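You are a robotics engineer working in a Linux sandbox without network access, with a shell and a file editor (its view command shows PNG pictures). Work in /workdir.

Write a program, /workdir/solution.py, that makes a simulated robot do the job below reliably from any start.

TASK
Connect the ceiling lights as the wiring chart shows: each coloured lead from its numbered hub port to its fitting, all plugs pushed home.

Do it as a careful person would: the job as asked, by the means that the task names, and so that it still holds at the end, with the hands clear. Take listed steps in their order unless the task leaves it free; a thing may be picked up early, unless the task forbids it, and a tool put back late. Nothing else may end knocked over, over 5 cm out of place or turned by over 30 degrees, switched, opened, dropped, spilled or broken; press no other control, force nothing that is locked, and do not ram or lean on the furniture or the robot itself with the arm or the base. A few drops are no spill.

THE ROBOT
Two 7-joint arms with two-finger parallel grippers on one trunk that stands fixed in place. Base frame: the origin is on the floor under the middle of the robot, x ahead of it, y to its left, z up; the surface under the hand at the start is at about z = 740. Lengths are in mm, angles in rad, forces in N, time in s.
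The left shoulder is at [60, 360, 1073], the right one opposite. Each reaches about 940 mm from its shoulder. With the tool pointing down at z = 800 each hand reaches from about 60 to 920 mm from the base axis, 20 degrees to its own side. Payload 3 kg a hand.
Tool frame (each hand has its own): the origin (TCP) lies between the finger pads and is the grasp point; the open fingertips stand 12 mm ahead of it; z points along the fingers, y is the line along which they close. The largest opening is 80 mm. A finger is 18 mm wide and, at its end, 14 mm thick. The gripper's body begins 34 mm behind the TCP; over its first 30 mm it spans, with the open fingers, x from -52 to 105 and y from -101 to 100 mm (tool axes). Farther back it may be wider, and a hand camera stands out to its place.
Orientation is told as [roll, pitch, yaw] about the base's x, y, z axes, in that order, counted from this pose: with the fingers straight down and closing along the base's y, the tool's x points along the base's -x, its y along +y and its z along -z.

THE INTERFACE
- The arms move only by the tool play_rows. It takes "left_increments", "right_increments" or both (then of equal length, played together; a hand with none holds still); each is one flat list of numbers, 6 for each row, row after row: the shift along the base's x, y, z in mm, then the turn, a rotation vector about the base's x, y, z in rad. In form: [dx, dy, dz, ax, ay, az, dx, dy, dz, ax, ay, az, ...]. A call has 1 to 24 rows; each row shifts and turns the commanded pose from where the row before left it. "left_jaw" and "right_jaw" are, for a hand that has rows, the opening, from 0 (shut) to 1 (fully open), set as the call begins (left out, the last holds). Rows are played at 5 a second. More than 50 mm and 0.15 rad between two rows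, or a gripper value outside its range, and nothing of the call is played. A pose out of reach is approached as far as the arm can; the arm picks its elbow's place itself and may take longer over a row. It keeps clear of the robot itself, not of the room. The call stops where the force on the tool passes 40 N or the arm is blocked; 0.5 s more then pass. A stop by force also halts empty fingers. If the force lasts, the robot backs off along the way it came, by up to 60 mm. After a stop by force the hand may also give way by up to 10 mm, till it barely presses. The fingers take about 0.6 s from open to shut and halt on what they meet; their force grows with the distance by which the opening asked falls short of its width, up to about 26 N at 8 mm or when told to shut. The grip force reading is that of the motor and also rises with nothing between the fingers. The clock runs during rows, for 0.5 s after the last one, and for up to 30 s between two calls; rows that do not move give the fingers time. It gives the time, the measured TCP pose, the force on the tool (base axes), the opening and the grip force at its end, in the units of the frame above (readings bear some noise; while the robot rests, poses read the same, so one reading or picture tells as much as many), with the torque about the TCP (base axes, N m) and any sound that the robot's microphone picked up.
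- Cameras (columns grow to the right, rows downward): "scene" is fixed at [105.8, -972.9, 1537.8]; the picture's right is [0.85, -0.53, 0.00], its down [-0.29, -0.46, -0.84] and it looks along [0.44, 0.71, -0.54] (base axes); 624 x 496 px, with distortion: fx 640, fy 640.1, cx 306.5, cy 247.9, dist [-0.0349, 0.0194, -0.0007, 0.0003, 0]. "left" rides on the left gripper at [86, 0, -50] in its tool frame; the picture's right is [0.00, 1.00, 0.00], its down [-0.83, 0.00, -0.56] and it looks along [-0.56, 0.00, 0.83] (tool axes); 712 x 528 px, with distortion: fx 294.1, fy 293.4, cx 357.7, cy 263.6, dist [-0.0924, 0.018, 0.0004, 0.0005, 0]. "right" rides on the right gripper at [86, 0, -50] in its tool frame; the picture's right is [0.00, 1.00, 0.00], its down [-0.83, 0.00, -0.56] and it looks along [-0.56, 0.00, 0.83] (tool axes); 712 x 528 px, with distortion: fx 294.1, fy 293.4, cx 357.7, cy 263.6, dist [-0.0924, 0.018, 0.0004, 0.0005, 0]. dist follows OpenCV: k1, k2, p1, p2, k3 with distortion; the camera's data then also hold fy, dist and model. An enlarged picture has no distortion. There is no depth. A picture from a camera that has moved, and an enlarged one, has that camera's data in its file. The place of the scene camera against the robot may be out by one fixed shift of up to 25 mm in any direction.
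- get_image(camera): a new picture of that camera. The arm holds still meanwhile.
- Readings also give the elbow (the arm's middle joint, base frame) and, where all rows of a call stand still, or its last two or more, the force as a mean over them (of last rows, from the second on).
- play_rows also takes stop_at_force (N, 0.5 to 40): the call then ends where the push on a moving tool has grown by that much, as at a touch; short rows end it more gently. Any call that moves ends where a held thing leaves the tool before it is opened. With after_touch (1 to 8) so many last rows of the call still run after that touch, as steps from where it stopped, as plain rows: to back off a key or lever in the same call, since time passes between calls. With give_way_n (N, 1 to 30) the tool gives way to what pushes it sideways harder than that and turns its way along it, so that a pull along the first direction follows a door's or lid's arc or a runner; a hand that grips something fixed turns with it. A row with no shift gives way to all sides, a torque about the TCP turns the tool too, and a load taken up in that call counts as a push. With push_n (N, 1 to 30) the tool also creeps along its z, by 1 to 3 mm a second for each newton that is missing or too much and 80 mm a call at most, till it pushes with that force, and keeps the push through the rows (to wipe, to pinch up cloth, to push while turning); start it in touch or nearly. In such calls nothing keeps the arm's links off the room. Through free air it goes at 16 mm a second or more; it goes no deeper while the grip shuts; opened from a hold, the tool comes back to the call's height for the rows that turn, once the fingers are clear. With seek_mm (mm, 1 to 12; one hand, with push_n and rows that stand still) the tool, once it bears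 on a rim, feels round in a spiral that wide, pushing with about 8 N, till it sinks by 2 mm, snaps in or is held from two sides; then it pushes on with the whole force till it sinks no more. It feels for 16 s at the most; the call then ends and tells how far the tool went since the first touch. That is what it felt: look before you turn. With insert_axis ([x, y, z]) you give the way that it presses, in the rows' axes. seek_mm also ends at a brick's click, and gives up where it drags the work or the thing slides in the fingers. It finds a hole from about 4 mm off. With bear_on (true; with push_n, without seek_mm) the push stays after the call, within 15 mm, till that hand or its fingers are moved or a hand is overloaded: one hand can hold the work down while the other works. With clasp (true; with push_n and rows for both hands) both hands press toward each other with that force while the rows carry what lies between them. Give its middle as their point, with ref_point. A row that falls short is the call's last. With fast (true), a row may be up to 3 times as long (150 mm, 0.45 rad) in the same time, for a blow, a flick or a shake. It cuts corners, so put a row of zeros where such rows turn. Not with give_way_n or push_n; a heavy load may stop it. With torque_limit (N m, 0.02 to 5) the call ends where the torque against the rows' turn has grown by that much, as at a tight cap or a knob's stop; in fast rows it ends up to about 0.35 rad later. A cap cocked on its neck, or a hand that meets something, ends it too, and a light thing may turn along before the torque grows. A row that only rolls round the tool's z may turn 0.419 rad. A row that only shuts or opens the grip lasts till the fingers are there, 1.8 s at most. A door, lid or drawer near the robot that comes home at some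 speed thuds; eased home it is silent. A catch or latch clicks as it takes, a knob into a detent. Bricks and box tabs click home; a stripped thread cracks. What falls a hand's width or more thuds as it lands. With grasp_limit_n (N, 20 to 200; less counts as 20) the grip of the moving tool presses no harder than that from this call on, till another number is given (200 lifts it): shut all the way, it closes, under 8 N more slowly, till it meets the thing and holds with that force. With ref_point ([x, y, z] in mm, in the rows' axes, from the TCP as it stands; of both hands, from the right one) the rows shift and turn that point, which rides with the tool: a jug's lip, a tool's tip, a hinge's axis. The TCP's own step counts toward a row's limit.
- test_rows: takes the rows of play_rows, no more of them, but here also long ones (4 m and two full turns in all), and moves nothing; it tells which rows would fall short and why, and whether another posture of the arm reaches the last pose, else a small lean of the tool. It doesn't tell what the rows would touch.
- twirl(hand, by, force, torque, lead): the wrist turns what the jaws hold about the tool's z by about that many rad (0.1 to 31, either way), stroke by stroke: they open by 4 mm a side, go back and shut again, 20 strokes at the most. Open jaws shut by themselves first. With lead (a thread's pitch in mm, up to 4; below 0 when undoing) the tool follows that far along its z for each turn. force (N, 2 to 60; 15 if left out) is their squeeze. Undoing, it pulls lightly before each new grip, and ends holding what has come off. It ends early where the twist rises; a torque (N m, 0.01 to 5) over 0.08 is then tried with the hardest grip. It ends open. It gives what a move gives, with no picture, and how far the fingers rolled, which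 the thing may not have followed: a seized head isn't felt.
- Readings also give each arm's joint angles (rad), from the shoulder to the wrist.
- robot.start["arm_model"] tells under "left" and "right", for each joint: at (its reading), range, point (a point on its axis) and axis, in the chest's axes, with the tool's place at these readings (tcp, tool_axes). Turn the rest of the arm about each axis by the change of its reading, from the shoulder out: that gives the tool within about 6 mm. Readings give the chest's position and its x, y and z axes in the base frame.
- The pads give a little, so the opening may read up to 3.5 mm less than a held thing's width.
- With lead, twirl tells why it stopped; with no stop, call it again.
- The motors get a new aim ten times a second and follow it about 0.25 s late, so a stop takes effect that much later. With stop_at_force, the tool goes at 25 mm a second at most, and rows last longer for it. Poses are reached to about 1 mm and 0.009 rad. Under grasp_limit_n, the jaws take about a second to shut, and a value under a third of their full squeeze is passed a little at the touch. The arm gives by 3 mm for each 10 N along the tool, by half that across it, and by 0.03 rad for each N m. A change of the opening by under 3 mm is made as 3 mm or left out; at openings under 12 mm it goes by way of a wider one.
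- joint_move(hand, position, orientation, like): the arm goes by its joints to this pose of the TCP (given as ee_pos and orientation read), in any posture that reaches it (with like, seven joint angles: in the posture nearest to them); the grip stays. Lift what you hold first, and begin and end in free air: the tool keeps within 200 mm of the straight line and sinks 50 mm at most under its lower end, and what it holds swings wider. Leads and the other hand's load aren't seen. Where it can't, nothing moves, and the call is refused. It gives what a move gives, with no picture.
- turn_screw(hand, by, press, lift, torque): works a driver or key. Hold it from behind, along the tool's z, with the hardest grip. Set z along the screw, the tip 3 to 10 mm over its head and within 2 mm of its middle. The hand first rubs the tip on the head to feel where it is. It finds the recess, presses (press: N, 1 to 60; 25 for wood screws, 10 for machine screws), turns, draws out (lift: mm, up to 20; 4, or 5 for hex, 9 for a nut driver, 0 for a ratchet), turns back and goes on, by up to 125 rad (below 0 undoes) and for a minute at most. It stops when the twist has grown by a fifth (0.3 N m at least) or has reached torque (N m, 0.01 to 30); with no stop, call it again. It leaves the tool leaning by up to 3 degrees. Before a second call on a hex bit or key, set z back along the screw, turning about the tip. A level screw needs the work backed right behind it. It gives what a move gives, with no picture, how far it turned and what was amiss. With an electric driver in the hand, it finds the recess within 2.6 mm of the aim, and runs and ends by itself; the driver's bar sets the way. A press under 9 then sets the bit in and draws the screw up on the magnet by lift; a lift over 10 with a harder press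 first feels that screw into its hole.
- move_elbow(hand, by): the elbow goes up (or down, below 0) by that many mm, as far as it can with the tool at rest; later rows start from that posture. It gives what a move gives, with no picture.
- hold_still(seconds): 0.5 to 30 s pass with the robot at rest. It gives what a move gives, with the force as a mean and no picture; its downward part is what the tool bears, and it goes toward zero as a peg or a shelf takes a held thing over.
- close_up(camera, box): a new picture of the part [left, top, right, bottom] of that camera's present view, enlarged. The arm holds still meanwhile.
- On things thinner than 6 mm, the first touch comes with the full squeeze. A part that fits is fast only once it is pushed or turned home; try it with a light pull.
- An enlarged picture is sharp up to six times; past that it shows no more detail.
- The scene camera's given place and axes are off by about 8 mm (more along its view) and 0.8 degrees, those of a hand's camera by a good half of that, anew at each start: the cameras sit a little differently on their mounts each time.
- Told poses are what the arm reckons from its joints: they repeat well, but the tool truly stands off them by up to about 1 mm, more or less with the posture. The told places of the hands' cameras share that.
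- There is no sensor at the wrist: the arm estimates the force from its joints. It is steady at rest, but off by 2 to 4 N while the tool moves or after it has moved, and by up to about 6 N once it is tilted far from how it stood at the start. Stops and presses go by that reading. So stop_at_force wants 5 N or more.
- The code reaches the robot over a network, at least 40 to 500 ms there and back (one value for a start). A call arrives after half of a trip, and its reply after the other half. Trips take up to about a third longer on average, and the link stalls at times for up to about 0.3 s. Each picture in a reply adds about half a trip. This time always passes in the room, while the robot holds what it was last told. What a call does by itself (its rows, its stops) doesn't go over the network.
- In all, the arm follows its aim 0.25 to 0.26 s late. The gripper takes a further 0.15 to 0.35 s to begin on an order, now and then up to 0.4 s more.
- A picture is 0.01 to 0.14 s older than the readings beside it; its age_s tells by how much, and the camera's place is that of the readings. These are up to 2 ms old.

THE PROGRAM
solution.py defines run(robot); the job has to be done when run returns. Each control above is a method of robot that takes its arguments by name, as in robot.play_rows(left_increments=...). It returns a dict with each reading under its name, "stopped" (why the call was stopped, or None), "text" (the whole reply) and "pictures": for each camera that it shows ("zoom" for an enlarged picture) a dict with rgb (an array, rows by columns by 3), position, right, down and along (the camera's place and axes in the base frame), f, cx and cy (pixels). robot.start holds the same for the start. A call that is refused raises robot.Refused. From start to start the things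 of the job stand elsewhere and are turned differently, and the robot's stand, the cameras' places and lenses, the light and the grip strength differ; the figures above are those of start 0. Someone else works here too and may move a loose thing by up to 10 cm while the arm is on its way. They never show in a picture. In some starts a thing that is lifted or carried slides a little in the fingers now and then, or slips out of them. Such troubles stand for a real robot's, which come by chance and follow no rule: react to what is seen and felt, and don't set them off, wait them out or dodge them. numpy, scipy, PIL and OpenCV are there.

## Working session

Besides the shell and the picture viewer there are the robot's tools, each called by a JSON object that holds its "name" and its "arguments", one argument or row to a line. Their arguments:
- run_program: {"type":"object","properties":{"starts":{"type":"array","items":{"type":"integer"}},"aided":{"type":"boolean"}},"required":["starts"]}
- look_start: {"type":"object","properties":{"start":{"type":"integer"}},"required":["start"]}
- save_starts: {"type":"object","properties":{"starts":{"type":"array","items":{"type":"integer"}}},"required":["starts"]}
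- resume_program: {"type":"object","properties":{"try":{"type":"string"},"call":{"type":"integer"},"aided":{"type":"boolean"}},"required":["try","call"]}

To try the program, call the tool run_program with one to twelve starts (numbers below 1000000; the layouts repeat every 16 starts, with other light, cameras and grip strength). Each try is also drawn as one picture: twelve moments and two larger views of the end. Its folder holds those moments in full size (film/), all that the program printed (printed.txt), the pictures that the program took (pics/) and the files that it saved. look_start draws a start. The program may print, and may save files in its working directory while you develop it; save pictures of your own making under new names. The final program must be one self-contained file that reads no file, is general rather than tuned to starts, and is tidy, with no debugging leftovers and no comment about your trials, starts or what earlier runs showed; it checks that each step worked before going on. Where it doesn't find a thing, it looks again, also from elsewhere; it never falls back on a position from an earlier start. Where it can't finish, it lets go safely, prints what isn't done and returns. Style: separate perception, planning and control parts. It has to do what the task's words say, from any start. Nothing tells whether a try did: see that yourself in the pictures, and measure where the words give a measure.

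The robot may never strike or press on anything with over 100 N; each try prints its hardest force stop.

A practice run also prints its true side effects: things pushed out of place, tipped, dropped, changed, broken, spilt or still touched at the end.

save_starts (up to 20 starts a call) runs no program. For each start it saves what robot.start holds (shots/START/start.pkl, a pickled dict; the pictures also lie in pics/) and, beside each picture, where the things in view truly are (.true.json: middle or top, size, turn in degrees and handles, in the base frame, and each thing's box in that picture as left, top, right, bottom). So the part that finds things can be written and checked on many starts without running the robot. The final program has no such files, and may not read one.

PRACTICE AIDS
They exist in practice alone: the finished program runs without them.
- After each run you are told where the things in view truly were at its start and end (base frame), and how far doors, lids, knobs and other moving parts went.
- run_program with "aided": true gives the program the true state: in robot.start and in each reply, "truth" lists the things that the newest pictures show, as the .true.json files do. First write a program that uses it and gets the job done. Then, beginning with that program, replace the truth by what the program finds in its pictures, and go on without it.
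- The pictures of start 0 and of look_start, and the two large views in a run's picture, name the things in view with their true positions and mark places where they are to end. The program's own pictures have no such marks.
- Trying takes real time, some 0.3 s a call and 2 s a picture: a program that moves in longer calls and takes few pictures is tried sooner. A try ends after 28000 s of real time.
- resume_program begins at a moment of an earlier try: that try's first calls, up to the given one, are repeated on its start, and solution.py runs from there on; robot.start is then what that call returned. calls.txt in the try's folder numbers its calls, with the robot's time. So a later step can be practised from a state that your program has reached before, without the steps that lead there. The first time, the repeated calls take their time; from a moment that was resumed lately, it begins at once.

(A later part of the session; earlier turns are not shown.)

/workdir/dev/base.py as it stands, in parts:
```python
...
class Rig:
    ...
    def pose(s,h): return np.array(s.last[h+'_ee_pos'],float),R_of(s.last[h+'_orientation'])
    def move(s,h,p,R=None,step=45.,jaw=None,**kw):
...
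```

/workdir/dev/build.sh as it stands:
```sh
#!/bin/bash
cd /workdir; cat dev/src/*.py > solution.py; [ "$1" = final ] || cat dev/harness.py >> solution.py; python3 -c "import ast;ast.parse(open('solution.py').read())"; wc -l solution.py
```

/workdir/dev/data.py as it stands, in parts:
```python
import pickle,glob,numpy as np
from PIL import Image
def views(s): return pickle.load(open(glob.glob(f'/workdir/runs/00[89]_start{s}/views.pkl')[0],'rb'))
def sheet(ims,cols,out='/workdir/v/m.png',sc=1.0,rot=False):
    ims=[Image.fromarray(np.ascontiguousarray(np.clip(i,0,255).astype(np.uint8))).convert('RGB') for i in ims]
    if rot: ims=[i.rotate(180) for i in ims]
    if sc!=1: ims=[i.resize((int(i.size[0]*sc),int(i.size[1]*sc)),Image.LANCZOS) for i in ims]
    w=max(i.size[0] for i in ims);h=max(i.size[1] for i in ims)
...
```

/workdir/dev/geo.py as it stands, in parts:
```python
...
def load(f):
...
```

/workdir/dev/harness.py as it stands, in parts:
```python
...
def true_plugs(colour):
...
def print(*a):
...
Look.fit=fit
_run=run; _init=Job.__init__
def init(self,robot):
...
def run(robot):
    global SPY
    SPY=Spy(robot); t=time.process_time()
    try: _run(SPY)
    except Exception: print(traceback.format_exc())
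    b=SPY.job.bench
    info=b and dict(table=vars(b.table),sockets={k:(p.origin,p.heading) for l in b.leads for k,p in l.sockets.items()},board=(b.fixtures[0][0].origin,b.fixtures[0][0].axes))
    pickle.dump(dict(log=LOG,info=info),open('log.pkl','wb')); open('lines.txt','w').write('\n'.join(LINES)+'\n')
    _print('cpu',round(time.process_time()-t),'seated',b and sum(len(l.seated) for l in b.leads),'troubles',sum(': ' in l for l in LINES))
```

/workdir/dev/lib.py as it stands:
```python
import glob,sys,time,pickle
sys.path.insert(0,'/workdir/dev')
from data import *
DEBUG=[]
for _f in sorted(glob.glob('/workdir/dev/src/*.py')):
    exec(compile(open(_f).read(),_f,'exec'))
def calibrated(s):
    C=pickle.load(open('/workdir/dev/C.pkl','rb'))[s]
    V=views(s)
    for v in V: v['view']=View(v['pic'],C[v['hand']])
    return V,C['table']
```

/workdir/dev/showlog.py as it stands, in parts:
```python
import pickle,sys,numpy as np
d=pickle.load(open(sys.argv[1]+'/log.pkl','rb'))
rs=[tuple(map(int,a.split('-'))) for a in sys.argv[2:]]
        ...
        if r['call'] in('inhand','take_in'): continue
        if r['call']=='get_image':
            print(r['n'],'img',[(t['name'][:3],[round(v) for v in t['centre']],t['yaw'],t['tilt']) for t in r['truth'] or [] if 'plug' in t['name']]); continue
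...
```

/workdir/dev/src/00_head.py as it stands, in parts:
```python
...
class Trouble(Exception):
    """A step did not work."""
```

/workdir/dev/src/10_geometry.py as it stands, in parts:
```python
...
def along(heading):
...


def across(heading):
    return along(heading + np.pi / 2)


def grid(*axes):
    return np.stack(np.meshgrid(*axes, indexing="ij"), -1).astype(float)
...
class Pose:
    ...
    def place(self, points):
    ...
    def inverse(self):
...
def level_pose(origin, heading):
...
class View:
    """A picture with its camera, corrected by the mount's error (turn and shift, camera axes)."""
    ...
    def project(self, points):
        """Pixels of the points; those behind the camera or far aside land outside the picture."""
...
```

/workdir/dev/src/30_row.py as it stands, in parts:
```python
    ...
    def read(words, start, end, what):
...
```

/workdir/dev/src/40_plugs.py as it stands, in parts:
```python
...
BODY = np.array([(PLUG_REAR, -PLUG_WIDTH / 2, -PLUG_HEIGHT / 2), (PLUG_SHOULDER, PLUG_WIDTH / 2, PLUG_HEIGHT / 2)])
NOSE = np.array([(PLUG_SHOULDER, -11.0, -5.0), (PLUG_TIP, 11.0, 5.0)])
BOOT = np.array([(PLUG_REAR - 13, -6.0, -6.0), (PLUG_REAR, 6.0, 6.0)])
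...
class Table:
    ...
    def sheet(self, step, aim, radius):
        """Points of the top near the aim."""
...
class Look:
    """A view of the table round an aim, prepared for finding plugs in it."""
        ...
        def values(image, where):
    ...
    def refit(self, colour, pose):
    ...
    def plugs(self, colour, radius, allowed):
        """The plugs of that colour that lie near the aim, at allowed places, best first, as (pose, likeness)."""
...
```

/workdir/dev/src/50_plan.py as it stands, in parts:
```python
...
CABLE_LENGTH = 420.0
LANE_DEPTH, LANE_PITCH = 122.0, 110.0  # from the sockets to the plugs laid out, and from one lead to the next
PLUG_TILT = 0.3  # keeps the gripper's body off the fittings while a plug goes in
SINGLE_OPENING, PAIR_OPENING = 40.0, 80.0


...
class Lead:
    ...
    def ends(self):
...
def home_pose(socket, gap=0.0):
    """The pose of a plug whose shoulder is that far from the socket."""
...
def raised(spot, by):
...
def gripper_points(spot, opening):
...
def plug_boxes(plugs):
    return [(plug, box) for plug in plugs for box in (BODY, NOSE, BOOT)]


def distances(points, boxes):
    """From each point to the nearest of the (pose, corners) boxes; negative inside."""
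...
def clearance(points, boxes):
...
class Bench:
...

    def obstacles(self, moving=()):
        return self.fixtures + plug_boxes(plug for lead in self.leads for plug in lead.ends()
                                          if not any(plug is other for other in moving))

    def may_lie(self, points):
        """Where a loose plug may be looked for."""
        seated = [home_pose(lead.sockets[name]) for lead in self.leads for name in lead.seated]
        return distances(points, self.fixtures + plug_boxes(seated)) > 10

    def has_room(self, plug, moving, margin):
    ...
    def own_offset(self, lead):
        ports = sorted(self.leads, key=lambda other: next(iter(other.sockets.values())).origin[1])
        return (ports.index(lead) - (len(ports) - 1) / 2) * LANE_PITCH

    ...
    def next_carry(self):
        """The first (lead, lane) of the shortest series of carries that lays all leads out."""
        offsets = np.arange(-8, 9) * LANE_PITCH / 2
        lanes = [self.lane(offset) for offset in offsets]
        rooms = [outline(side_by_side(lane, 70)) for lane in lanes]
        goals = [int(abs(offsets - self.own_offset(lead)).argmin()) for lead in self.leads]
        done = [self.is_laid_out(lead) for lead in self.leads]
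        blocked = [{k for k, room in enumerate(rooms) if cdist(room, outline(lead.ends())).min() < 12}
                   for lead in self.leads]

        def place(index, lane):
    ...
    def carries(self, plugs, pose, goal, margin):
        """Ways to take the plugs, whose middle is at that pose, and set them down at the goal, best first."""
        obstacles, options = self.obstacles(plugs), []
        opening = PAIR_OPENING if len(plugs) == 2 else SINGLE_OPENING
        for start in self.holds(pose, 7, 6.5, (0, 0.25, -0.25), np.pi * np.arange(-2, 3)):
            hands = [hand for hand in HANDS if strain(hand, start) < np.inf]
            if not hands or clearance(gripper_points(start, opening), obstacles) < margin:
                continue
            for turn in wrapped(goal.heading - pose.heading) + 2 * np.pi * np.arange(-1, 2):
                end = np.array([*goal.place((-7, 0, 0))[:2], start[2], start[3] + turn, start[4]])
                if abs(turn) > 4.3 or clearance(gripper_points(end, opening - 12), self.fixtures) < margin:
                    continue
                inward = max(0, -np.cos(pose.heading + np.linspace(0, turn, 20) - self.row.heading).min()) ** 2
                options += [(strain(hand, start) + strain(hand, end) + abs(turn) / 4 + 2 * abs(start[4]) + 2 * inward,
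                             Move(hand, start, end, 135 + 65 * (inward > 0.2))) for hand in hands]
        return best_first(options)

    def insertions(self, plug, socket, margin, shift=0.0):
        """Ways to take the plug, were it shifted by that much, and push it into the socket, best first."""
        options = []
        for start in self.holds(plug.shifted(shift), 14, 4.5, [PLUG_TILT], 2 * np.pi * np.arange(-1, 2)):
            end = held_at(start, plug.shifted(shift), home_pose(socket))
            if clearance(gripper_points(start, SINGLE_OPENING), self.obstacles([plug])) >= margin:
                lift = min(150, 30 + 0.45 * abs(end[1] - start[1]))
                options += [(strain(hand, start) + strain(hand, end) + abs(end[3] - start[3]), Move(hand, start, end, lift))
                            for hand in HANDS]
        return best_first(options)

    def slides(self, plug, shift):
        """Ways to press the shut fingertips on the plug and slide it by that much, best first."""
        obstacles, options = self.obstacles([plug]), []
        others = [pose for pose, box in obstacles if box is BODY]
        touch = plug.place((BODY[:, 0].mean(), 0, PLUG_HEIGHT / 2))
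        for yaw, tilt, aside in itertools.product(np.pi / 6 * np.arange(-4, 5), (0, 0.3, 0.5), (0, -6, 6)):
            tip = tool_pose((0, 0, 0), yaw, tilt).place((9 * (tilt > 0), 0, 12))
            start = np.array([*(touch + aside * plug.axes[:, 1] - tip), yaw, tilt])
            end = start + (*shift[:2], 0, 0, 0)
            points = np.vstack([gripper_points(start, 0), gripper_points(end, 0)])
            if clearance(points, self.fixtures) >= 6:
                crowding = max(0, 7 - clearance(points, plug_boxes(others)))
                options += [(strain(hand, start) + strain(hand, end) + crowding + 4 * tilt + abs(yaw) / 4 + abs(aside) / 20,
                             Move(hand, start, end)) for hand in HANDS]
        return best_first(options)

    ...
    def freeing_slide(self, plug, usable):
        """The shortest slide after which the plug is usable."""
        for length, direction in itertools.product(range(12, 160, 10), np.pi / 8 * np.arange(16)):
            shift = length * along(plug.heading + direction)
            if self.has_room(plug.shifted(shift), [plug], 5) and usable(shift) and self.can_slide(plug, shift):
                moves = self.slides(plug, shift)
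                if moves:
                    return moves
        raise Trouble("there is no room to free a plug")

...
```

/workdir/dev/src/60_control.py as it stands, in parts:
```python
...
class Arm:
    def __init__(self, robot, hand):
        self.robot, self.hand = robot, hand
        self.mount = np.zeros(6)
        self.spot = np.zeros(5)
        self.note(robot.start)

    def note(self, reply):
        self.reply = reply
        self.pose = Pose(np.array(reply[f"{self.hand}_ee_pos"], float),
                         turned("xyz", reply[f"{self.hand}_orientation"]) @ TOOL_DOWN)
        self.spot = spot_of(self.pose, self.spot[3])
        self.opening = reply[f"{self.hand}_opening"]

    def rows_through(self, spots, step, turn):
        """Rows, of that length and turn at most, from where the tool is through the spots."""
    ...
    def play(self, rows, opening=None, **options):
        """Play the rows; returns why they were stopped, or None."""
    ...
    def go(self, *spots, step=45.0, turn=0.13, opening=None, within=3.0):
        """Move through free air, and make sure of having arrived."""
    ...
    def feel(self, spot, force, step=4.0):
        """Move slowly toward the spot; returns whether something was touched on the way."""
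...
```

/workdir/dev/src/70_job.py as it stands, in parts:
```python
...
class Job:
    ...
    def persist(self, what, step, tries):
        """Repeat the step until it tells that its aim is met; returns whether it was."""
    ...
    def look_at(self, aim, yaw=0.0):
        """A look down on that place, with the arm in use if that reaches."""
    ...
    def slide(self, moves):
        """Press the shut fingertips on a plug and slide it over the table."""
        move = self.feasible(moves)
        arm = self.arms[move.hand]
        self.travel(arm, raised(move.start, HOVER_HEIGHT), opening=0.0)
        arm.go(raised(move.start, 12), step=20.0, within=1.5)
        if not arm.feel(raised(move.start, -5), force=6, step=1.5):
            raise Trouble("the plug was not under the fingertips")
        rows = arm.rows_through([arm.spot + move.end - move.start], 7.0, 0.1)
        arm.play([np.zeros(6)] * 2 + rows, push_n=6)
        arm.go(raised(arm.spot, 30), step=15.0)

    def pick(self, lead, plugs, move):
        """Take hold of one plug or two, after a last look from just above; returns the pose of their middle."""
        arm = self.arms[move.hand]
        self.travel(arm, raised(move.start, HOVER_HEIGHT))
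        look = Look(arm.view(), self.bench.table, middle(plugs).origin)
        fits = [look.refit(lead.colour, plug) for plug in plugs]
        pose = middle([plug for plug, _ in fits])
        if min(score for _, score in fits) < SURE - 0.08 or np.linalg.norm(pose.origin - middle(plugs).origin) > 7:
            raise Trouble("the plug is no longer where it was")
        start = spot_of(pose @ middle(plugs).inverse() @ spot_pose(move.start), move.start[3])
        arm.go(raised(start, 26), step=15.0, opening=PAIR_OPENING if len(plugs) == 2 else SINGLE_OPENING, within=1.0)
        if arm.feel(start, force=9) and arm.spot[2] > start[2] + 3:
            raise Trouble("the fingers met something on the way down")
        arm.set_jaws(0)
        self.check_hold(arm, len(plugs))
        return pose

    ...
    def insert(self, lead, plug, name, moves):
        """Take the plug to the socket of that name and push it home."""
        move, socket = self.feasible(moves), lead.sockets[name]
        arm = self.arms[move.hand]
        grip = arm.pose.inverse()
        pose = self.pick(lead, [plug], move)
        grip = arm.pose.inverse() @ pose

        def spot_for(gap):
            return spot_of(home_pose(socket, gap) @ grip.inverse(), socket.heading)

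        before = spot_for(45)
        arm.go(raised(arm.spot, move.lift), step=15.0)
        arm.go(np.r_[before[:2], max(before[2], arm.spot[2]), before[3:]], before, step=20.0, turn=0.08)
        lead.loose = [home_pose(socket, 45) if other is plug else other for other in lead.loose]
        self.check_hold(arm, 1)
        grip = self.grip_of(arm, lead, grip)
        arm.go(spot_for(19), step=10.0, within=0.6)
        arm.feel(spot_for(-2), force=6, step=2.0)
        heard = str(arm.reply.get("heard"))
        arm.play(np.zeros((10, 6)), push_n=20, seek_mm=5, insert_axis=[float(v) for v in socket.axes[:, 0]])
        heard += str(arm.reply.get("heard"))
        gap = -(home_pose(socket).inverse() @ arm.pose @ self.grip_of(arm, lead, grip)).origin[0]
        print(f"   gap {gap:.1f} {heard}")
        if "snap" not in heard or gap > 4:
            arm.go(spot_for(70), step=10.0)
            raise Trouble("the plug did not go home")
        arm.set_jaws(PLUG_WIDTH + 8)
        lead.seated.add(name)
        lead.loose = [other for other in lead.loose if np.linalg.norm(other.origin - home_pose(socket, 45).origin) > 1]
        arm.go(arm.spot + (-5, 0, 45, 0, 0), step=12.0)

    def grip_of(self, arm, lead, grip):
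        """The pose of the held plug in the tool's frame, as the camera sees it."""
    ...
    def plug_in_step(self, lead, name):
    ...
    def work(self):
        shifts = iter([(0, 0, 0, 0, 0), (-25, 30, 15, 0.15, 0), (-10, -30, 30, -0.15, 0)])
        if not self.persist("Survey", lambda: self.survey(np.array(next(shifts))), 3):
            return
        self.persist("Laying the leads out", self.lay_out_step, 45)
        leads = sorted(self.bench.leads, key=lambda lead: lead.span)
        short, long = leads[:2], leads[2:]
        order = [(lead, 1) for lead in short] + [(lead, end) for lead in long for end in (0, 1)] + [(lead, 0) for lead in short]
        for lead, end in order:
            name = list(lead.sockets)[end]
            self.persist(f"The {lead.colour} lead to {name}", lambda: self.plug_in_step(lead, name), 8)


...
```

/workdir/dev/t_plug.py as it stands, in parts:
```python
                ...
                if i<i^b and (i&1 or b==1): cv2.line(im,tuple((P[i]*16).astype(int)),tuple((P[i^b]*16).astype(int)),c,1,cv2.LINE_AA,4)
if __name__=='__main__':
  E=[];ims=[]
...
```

```bash
cd /workdir; cat > dev/shots.py <<'E'
from lib import *
import json,os
np.set_printoptions(precision=2,suppress=True,linewidth=200)
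def shots(run):
    d=pickle.load(open(run+'/log.pkl','rb'))
    fs=sorted([f for f in glob.glob(run+'/pics/*.png') if not os.path.basename(f).startswith('000') and f[-9:] in('_left.png','right.png')],key=lambda f:int(os.path.basename(f).split('_')[0]))
    recs=[r for r in d['log'] if r['call']=='get_image']
    assert len(fs)==len(recs),(len(fs),len(recs))
    for r,f in zip(recs,fs): r['file']=f
    T=d['info'] and Table(**d['info']['table'])
    return {r['n']:r for r in recs},T,d
def view_of(r):
    p=json.load(open(r['file'][:-3]+'json')); p['rgb']=np.array(Image.open(r['file']).convert('RGB'))
    return View(p,r['mount'])
def draw(im,v,p,c,k=1):
    for box in (BODY,NOSE):
        P=(v.project(p.place(grid(*box.T).reshape(-1,3)))+0.5)*k-0.5
        for i in range(8):
            for b in (1,2,4):
                if i<i^b and (i&1 or b==1): cv2.line(im,tuple((P[i]*16).astype(int)),tuple((P[i^b]*16).astype(int)),c,1,cv2.LINE_AA,4)
if __name__=='__main__':
    S,T,d=shots(sys.argv[1]); ns=[]
    for a in sys.argv[2:]:
        lo,hi=(a.split('-')*2)[:2]; ns+=[n for n in S if int(lo)<=n<=int(hi)]
    ims=[]
    for n in ns:
        im=np.ascontiguousarray(view_of(S[n]).rgb[::-1,::-1]); cv2.putText(im,str(n),(8,40),0,1.3,(0,255,255),3); ims.append(im)
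    c=2 if len(ims)<=4 else 3 if len(ims)<=9 else 4 if len(ims)<=20 else 5
    sheet(ims,c,sc={2:1,3:.75,4:.58,5:.47}[c])
E
cat > dev/t1.py <<'E'
from shots import *
S,T,d=shots('/workdir/runs/011_start0')
ims=[]
for n in (205,414,411):
    r=S[n]; v=view_of(r)
    P=[(c,p,h) for c,p,h,t in plugs(r['truth']) if c=='black']
    for c,p,h in P:
        L=Look(v,T,p); q,s=L.refit(c,level_pose(p,h)); print(n,p,s,q.origin-p)
    ims+=[v.rgb,np.dstack([L.masks['black']]*3)*255]
sheet(ims,2,rot=True,sc=.8)
E
cd dev; python t1.py
```

```text
205 [ 715. -184.  770.] 0.5957394623756408 [1.05 0.99 0.  ]
205 [ 680. -119.  749.] 0.5009775342125642 [-1.33 -2.6   0.  ]
414 [ 761. -182.  771.] 0.7398143254874046 [-3.22 -0.4   0.  ]
414 [709. -96. 749.] 0.5392794172410612 [-0.56 -1.04  0.  ]
411 [ 761. -182.  771.] 0.6668035693963368 [-0.18 -0.97  0.  ]
411 [709. -96. 749.] 0.6819917373247044 [ 0.56 -2.37  0.  ]
```

View /workdir/v/m.png

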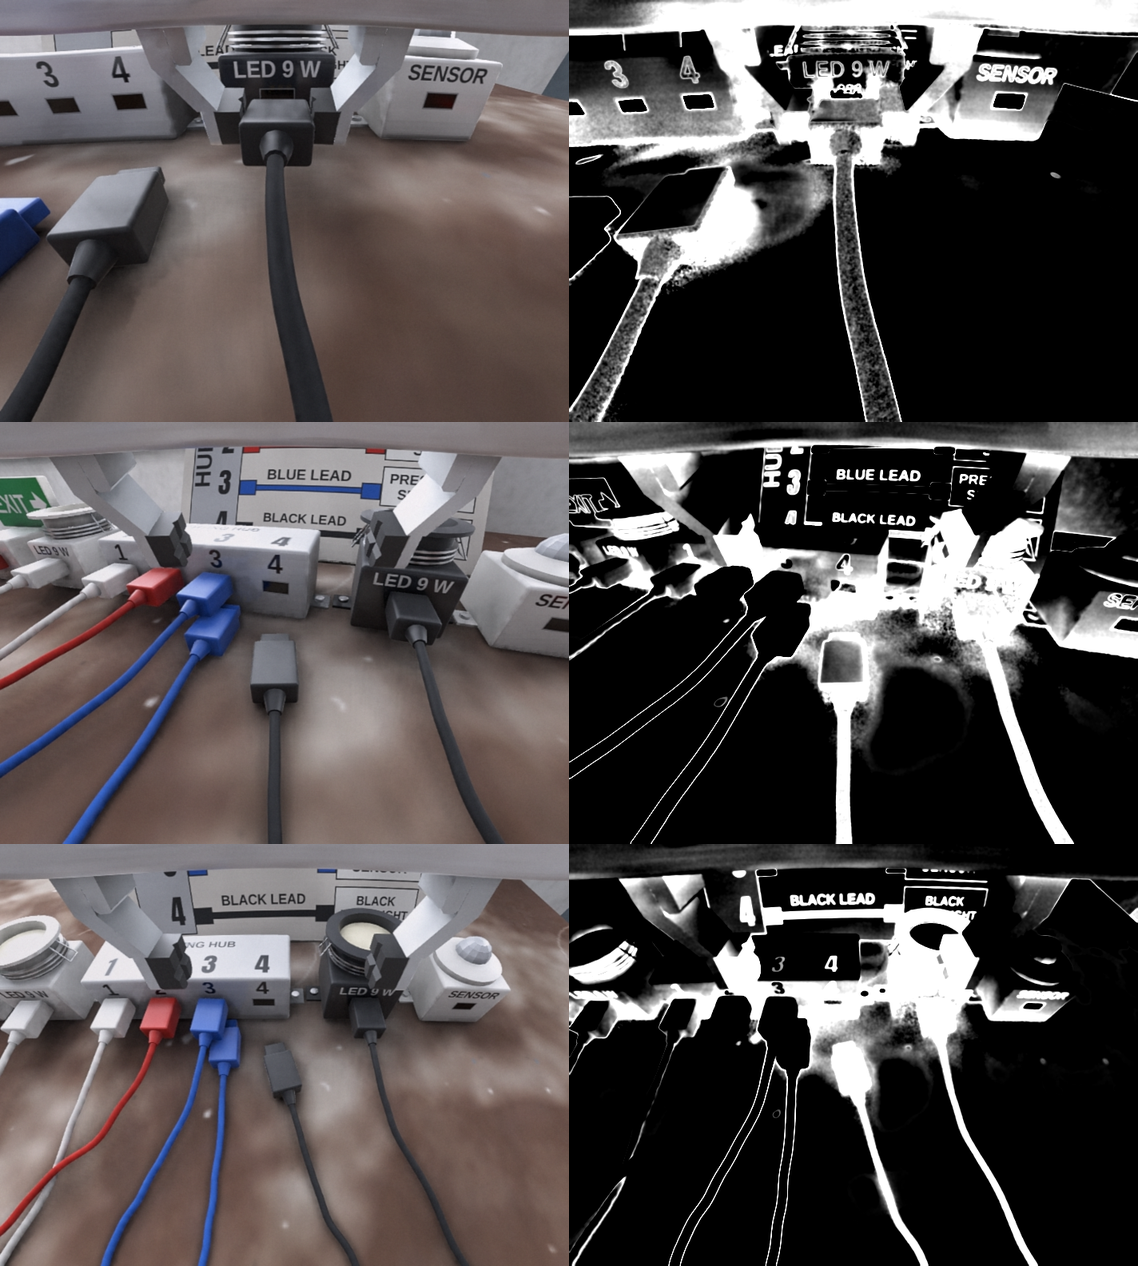

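```bash
cd /workdir/dev; python - <<'E'
import re
def sub(f,a,b,n=1):
    s=open(f).read(); assert a in s,(f,a); open(f,'w').write(s.replace(a,b,n))
P='src/50_plan.py'
sub('src/10_geometry.py','''def across(heading):
    return along(heading + np.pi / 2)


''','')
sub(P,'''LANE_DEPTH, LANE_PITCH = 122.0, 110.0  # from the sockets to the plugs laid out, and from one lead to the next
''','''LANE_DEPTH, LANE_STEP = 122.0, 55.0  # from the sockets to the plugs laid out, and from one lane to the next
OWN_LANES = (-3.5, -1.5, 1.5, 3.5)  # in steps from the middle of the hub
''')
sub(P,'''SINGLE_OPENING, PAIR_OPENING = 40.0, 80.0
''','''OPENINGS = {1: 39.0, 2: 80.0}  # for taking one plug or two
CORD = np.array([(BOOT[0, 0] - 32, -4.0, -9.0), (BOOT[0, 0], 4.0, 3.0)])  # the stiff start of a cable
''')
sub(P,"for box in (BODY, NOSE, BOOT)]","for box in (BODY, NOSE, BOOT, CORD)]")
sub(P,'''    def obstacles(self, moving=()):
        return self.fixtures + plug_boxes(plug for lead in self.leads for plug in lead.ends()
                                          if not any(plug is other for other in moving))

    def may_lie(self, points):
        """Where a loose plug may be looked for."""
        seated = [home_pose(lead.sockets[name]) for lead in self.leads for name in lead.seated]
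        return distances(points, self.fixtures + plug_boxes(seated)) > 10
''','''    def seated(self):
        return [home_pose(lead.sockets[name]) for lead in self.leads for name in lead.seated]

    def loose(self, but=()):
        return [plug for lead in self.leads for plug in lead.loose if plug not in but]

    def obstacles(self, moving=()):
        return self.fixtures + plug_boxes(self.seated() + self.loose(moving))

    def may_lie(self, points):
        """Where a loose plug may be looked for."""
        return distances(points, self.fixtures + [(plug, BODY) for plug in self.seated()]) > 6
''')
sub(P,"return (ports.index(lead) - (len(ports) - 1) / 2) * LANE_PITCH","return OWN_LANES[ports.index(lead)] * LANE_STEP")
sub(P,"offsets = np.arange(-8, 9) * LANE_PITCH / 2","offsets = np.arange(-8.5, 9) * LANE_STEP")
sub(P,"        opening = PAIR_OPENING if len(plugs) == 2 else SINGLE_OPENING\n","        opening = OPENINGS[len(plugs)]\n")
sub(P,"gripper_points(start, SINGLE_OPENING)","gripper_points(start, OPENINGS[1])")
sub(P,'''        obstacles, options = self.obstacles([plug]), []
        others = [pose for pose, box in obstacles if box is BODY]
''','''        fixed, loose, options = self.fixtures + plug_boxes(self.seated()), plug_boxes(self.loose([plug])), []
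''')
sub(P,'''            points = np.vstack([gripper_points(start, 0), gripper_points(end, 0)])
            if clearance(points, self.fixtures) >= 6:
                crowding = max(0, 7 - clearance(points, plug_boxes(others)))
''','''            points = np.vstack([gripper_points(spot, 0) for spot in (start, (start + end) / 2, end)])
            if clearance(points, fixed) >= 5:
                crowding = max(0, 7 - clearance(points, loose))
''')
sub(P,'''        for length, direction in itertools.product(range(12, 160, 10), np.pi / 8 * np.arange(16)):
            shift = length * along(plug.heading + direction)
''','''        ways = itertools.product(range(12, 160, 10), np.pi / 8 * np.arange(16))
        for length, direction in sorted(ways, key=lambda way: way[0] * (1 + 0.7 * abs(np.cos(way[1])))):
            shift = length * along(plug.heading + direction)
''')
C='src/60_control.py'
sub(C,'''        self.spot = np.zeros(5)
''','''        self.spot = np.zeros(5)
        self.heard = ""
''')
sub(C,'''        self.opening = reply[f"{self.hand}_opening"]
''','''        self.opening = reply[f"{self.hand}_opening"]
        self.heard += str(reply.get("heard") or "")
''')
J='src/70_job.py'
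sub(J,'''        arm.go(raised(move.start, 12), step=20.0, within=1.5)
        if not arm.feel(raised(move.start, -5), force=6, step=1.5):
            raise Trouble("the plug was not under the fingertips")
''','''        arm.go(raised(move.start, 30), step=20.0, within=1.5)
        if arm.feel(raised(move.start, 8), force=9):
            raise Trouble("the fingers met something on the way down")
        if not arm.feel(raised(move.start, -5), force=6, step=1.5):
            raise Trouble("the plug was not under the fingertips")
''')
sub(J,"arm.go(raised(start, 26), step=15.0, opening=PAIR_OPENING if len(plugs) == 2 else SINGLE_OPENING, within=1.0)",
 "arm.go(raised(start, 38), step=15.0, opening=OPENINGS[len(plugs)], within=1.2)")
sub(J,"        grip = arm.pose.inverse()\n","")
sub(J,'''        arm.go(spot_for(19), step=10.0, within=0.6)
        arm.feel(spot_for(-2), force=6, step=2.0)
        heard = str(arm.reply.get("heard"))
        arm.play(np.zeros((10, 6)), push_n=20, seek_mm=5, insert_axis=[float(v) for v in socket.axes[:, 0]])
        heard += str(arm.reply.get("heard"))
        gap = -(home_pose(socket).inverse() @ arm.pose @ self.grip_of(arm, lead, grip)).origin[0]
        print(f"   gap {gap:.1f} {heard}")
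        if "snap" not in heard or gap > 4:
            arm.go(spot_for(70), step=10.0)
''','''        arm.go(spot_for(19), step=10.0, within=1.2)
        arm.heard = ""
        arm.feel(spot_for(-2), force=6, step=2.0)
        gap = lambda: (spot_for(0) - arm.spot)[:3] @ socket.axes[:, 0]
        pushes = [{"push_n": 20, "seek_mm": 5}, {"push_n": 25}]
        notes = [round(gap(), 1)]
        for push in pushes if gap() > 9 else pushes[::-1]:
            arm.play(np.zeros((10, 6)), insert_axis=[float(value) for value in socket.axes[:, 0]], **push)
            notes += [len(push), round(gap(), 1), arm.heard]
            if "snap" in arm.heard:
                break
        self.grip_of(arm, lead, grip)
        print("   gap", *notes)
        if "snap" not in arm.heard:
            arm.go(spot_for(70), step=10.0)
''')
sub(J,'''        leads = sorted(self.bench.leads, key=lambda lead: lead.span)
        short, long = leads[:2], leads[2:]
        order = [(lead, 1) for lead in short] + [(lead, end) for lead in long for end in (0, 1)] + [(lead, 0) for lead in short]
        for lead, end in order:
            name = list(lead.sockets)[end]
            self.persist(f"The {lead.colour} lead to {name}", lambda: self.plug_in_step(lead, name), 8)
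''','''        for lead in sorted(self.bench.leads, key=lambda lead: -lead.span):
            for name in lead.sockets:
                self.persist(f"The {lead.colour} lead to {name}", lambda: self.plug_in_step(lead, name), 8)
''')
H='harness.py'
sub(H,"_run=run;",'''CHEAT=True
_plugs,_refit=Look.plugs,Look.refit
RNG=np.random.default_rng(1)
def _noisy(L,c,h): return level_pose((c[0]+RNG.normal()*.7,c[1]+RNG.normal()*.7,L.table.level+9),h+RNG.normal()*.012)
def _loose(colour): return [(c,h) for c,h,t in true_plugs(colour) if not(abs(c[2]-770.5)<3 and c[0]>750)]
def plugs(self,colour,radius,allowed):
    if not(CHEAT and SPY.truth): return _plugs(self,colour,radius,allowed)
    return [(_noisy(self,c,h),1.0) for c,h in _loose(colour) if np.abs(c-self.aim)[:2].max()<radius]
def refit(self,colour,pose):
    if not(CHEAT and SPY.truth): return _refit(self,colour,pose)
    T=[(c,h) for c,h in _loose(colour) if np.linalg.norm((c-pose.origin)[:2])<8]
    return (_noisy(self,*T[0]),1.0) if T else (pose,0.0)
Look.plugs,Look.refit=plugs,refit
def verdict(job):
    if not SPY.start.get('truth'): return ''
    T={}
    for y in (150,-150):
        job.look_at(np.array([690,job.bench.row.origin[1]+y,0]))
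        for t in SPY.truth:
            if t['name'].endswith('plug'): T[t['name'],tuple(np.round(np.array(t['centre'])/10))]=t
    bad=[]
    for l in job.bench.leads:
        for k,s in l.sockets.items():
            h=home_pose(s).origin
            if not any(t['name']==l.colour+' plug' and t['centre'][0]>=760 and np.abs(t['centre']-h).max()<3.5 and abs(t['yaw']+90)<4 for t in T.values()): bad.append(l.colour+' '+k)
    return 'BAD '+str(bad) if bad else 'ALL HOME'
_run=run;''')
sub(H,'''    try: _run(SPY)
    except Exception: print(traceback.format_exc())
''','''    v='?'
    try: _run(SPY); v=verdict(SPY.job)
    except Exception: print(traceback.format_exc()); v='CRASH'
    print(v)
''')
sub(H,"sum(': ' in l for l in LINES))","sum(': ' in l for l in LINES),v)")
E
./build.sh
```

```text
1299 solution.py
```

{"name": "run_program", "arguments": {
  "starts": [16,17,18,19,20,21],
  "aided": true
}}

```text
start 16: the program ran to its end; ended at 759 s after 406 calls; force stops 0; side effects: none; picture: runs/012_start16/film.png
truly, at the start (base frame, mm): white lead middle [679.0, -192.0, 744.0]; white plug middle [631.0, -46.0, 749.0], turned 29.0 degrees; white plug middle [580.0, -74.0, 749.0], turned 29.0 degrees; red lead middle [788.0, -453.0, 744.0]; red plug middle [647.0, -392.0, 749.0], turned 77.0 degrees; red plug middle [634.0, -449.0, 749.0], turned 77.0 degrees; blue lead middle [750.0, 412.0, 744.0]; blue plug middle [597.0, 415.0, 749.0], turned 100.0 degrees; blue plug middle [607.0, 358.0, 750.0], turned 100.0 degrees; black lead middle [586.0, 275.0, 744.0]; black plug middle [637.0, 130.0, 749.0], turned -149.0 degrees; black plug middle [687.0, 159.0, 749.0], turned -149.0 degrees
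truly, at the end (base frame, mm): white lead middle [612.0, 121.0, 754.0]; white plug middle [761.0, 78.0, 770.0], turned -90.0 degrees; white plug middle [761.0, 182.0, 770.0], turned -90.0 degrees; red lead middle [626.0, 163.0, 757.0]; red plug middle [761.0, 26.0, 770.0], turned -90.0 degrees; red plug middle [761.0, 297.0, 770.0], turned -90.0 degrees; blue lead middle [626.0, -161.0, 758.0]; blue plug middle [761.0, -297.0, 770.0], turned -91.0 degrees; blue plug middle [761.0, -26.0, 770.0], turned -90.0 degrees; black lead middle [612.0, -121.0, 754.0]; black plug middle [761.0, -182.0, 771.0], turned -90.0 degrees; black plug middle [761.0, -78.0, 770.0], turned -91.0 degrees; wiring chart middle [1011.0, -89.0, 873.0], turned -88.0 degrees
cpu 15 seated 8 troubles 1 ALL HOME

start 17: the program ran to its end; ended at 1034 s after 628 calls; force stops 0; side effects: none; picture: runs/012_start17/film.png
truly, at the start (base frame, mm): white lead middle [677.0, -289.0, 744.0]; white plug middle [694.0, -136.0, 749.0], turned 31.0 degrees; white plug middle [645.0, -166.0, 749.0], turned 32.0 degrees; red lead middle [843.0, -299.0, 785.0]; red plug middle [716.0, -315.0, 749.0], turned 109.0 degrees; red plug middle [735.0, -369.0, 749.0], turned 109.0 degrees; blue lead middle [842.0, 385.0, 744.0]; blue plug middle [716.0, 363.0, 749.0], turned 89.0 degrees; blue plug middle [715.0, 305.0, 749.0], turned 89.0 degrees; black lead middle [705.0, 142.0, 744.0]; black plug middle [678.0, -10.0, 749.0], turned -179.0 degrees; black plug middle [736.0, -9.0, 749.0], turned -179.0 degrees
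truly, at the end (base frame, mm): white lead middle [596.0, 129.0, 749.0]; white plug middle [761.0, 78.0, 770.0], turned -90.0 degrees; white plug middle [704.0, 203.0, 749.0], turned -41.0 degrees; red lead middle [510.0, 25.0, 739.0]; red plug middle [649.0, 28.0, 754.0], turned 1.0 degrees; red plug middle [627.0, 94.0, 754.0], turned -63.0 degrees; blue lead middle [640.0, -169.0, 757.0]; blue plug middle [761.0, -296.0, 770.0], turned -91.0 degrees; blue plug middle [761.0, -26.0, 770.0], turned -90.0 degrees; black lead middle [614.0, -152.0, 754.0]; black plug middle [761.0, -182.0, 770.0], turned -90.0 degrees; black plug middle [761.0, -79.0, 770.0], turned -88.0 degrees; wiring chart middle [1008.0, -119.0, 873.0], turned -78.0 degrees
cpu 19 seated 5 troubles 13 BAD ['white white downlight', 'red port 2', 'red exit sign']

start 18: the program ran to its end; ended at 648 s after 402 calls; force stops 0; side effects: none; picture: runs/012_start18/film.png
truly, at the start (base frame, mm): white lead middle [550.0, -200.0, 743.0]; white plug middle [644.0, -78.0, 749.0], turned -27.0 degrees; white plug middle [592.0, -52.0, 749.0], turned -27.0 degrees; red lead middle [831.0, -429.0, 744.0]; red plug middle [678.0, -410.0, 749.0], turned 93.0 degrees; red plug middle [682.0, -467.0, 749.0], turned 93.0 degrees; blue lead middle [743.0, 433.0, 744.0]; blue plug middle [590.0, 434.0, 749.0], turned 100.0 degrees; blue plug middle [600.0, 377.0, 749.0], turned 101.0 degrees; black lead middle [649.0, 291.0, 744.0]; black plug middle [633.0, 140.0, 749.0], turned -162.0 degrees; black plug middle [688.0, 158.0, 749.0], turned -162.0 degrees
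truly, at the end (base frame, mm): white lead middle [612.0, 121.0, 754.0]; white plug middle [761.0, 78.0, 770.0], turned -90.0 degrees; white plug middle [761.0, 182.0, 770.0], turned -90.0 degrees; red lead middle [626.0, 163.0, 758.0]; red plug middle [761.0, 26.0, 770.0], turned -91.0 degrees; red plug middle [761.0, 297.0, 770.0], turned -90.0 degrees; blue lead middle [627.0, -162.0, 756.0]; blue plug middle [761.0, -297.0, 770.0], turned -90.0 degrees; blue plug middle [761.0, -26.0, 770.0], turned -89.0 degrees; black lead middle [622.0, -98.0, 753.0]; black plug middle [761.0, -182.0, 770.0], turned -90.0 degrees; black plug middle [761.0, -78.0, 770.0], turned -90.0 degrees; wiring chart middle [980.0, -48.0, 873.0], turned -90.0 degrees
cpu 14 seated 8 troubles 1 ALL HOME

start 19: the program ran to its end; ended at 634 s after 396 calls; force stops 0; side effects: none; picture: runs/012_start19/film.png
truly, at the start (base frame, mm): white lead middle [690.0, -203.0, 744.0]; white plug middle [679.0, -49.0, 749.0], turned 15.0 degrees; white plug middle [623.0, -64.0, 749.0], turned 15.0 degrees; red lead middle [807.0, -378.0, 744.0]; red plug middle [651.0, -394.0, 749.0], turned 124.0 degrees; red plug middle [683.0, -442.0, 749.0], turned 124.0 degrees; blue lead middle [822.0, 483.0, 744.0]; blue plug middle [668.0, 476.0, 749.0], turned 103.0 degrees; blue plug middle [682.0, 420.0, 749.0], turned 103.0 degrees; black lead middle [569.0, 189.0, 744.0]; black plug middle [597.0, 37.0, 749.0], turned -159.0 degrees; black plug middle [651.0, 59.0, 749.0], turned -159.0 degrees
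truly, at the end (base frame, mm): white lead middle [612.0, 123.0, 753.0]; white plug middle [761.0, 78.0, 770.0], turned -90.0 degrees; white plug middle [761.0, 182.0, 770.0], turned -90.0 degrees; red lead middle [630.0, 176.0, 757.0]; red plug middle [761.0, 26.0, 770.0], turned -91.0 degrees; red plug middle [761.0, 297.0, 770.0], turned -90.0 degrees; blue lead middle [626.0, -162.0, 758.0]; blue plug middle [761.0, -297.0, 770.0], turned -91.0 degrees; blue plug middle [761.0, -26.0, 770.0], turned -89.0 degrees; black lead middle [612.0, -122.0, 754.0]; black plug middle [762.0, -182.0, 770.0], turned -90.0 degrees; black plug middle [761.0, -78.0, 770.0], turned -90.0 degrees; wiring chart middle [1045.0, -108.0, 873.0], turned -80.0 degrees
cpu 15 seated 8 troubles 0 ALL HOME

start 20: the program ran to its end; ended at 686 s after 408 calls; force stops 0; side effects: none; picture: runs/012_start20/film.png
truly, at the start (base frame, mm): white lead middle [733.0, -232.0, 744.0]; white plug middle [721.0, -75.0, 749.0], turned 24.0 degrees; white plug middle [668.0, -99.0, 749.0], turned 24.0 degrees; red lead middle [786.0, -589.0, 744.0]; red plug middle [684.0, -474.0, 749.0], turned 52.0 degrees; red plug middle [649.0, -520.0, 749.0], turned 52.0 degrees; blue lead middle [843.0, 335.0, 744.0]; blue plug middle [731.0, 436.0, 749.0], turned 54.0 degrees; blue plug middle [697.0, 389.0, 749.0], turned 54.0 degrees; black lead middle [679.0, 218.0, 744.0]; black plug middle [681.0, 64.0, 749.0], turned -168.0 degrees; black plug middle [738.0, 76.0, 749.0], turned -168.0 degrees
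truly, at the end (base frame, mm): white lead middle [612.0, 88.0, 753.0]; white plug middle [761.0, 28.0, 770.0], turned -90.0 degrees; white plug middle [761.0, 132.0, 770.0], turned -90.0 degrees; red lead middle [626.0, 113.0, 758.0]; red plug middle [761.0, -24.0, 770.0], turned -90.0 degrees; red plug middle [761.0, 247.0, 770.0], turned -90.0 degrees; blue lead middle [627.0, -215.0, 757.0]; blue plug middle [761.0, -346.0, 770.0], turned -91.0 degrees; blue plug middle [761.0, -76.0, 770.0], turned -90.0 degrees; black lead middle [612.0, -171.0, 753.0]; black plug middle [761.0, -232.0, 770.0], turned -90.0 degrees; black plug middle [761.0, -128.0, 770.0], turned -91.0 degrees
cpu 15 seated 8 troubles 1 ALL HOME

start 21: the program ran to its end; ended at 684 s after 394 calls; force stops 0; side effects: none; picture: runs/012_start21/film.png
truly, at the start (base frame, mm): white lead middle [654.0, -312.0, 744.0]; white plug middle [698.0, -162.0, 749.0], turned 0.0 degrees; white plug middle [640.0, -163.0, 749.0], turned 0.0 degrees; red lead middle [815.0, -484.0, 744.0]; red plug middle [672.0, -429.0, 749.0], turned 80.0 degrees; red plug middle [661.0, -486.0, 749.0], turned 80.0 degrees; blue lead middle [741.0, 472.0, 744.0]; blue plug middle [591.0, 439.0, 749.0], turned 113.0 degrees; blue plug middle [614.0, 385.0, 749.0], turned 113.0 degrees; black lead middle [642.0, 285.0, 744.0]; black plug middle [639.0, 134.0, 749.0], turned -164.0 degrees; black plug middle [694.0, 151.0, 749.0], turned -164.0 degrees
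truly, at the end (base frame, mm): white lead middle [612.0, 132.0, 754.0]; white plug middle [761.0, 78.0, 771.0], turned -90.0 degrees; white plug middle [761.0, 182.0, 770.0], turned -90.0 degrees; red lead middle [626.0, 163.0, 758.0]; red plug middle [761.0, 26.0, 770.0], turned -90.0 degrees; red plug middle [761.0, 297.0, 770.0], turned -90.0 degrees; blue lead middle [626.0, -162.0, 758.0]; blue plug middle [761.0, -297.0, 770.0], turned -91.0 degrees; blue plug middle [761.0, -27.0, 770.0], turned -89.0 degrees; black lead middle [618.0, -111.0, 753.0]; black plug middle [761.0, -182.0, 770.0], turned -90.0 degrees; black plug middle [761.0, -78.0, 770.0], turned -90.0 degrees; wiring chart middle [1058.0, -93.0, 873.0], turned -88.0 degrees
cpu 15 seated 8 troubles 0 ALL HOME
```

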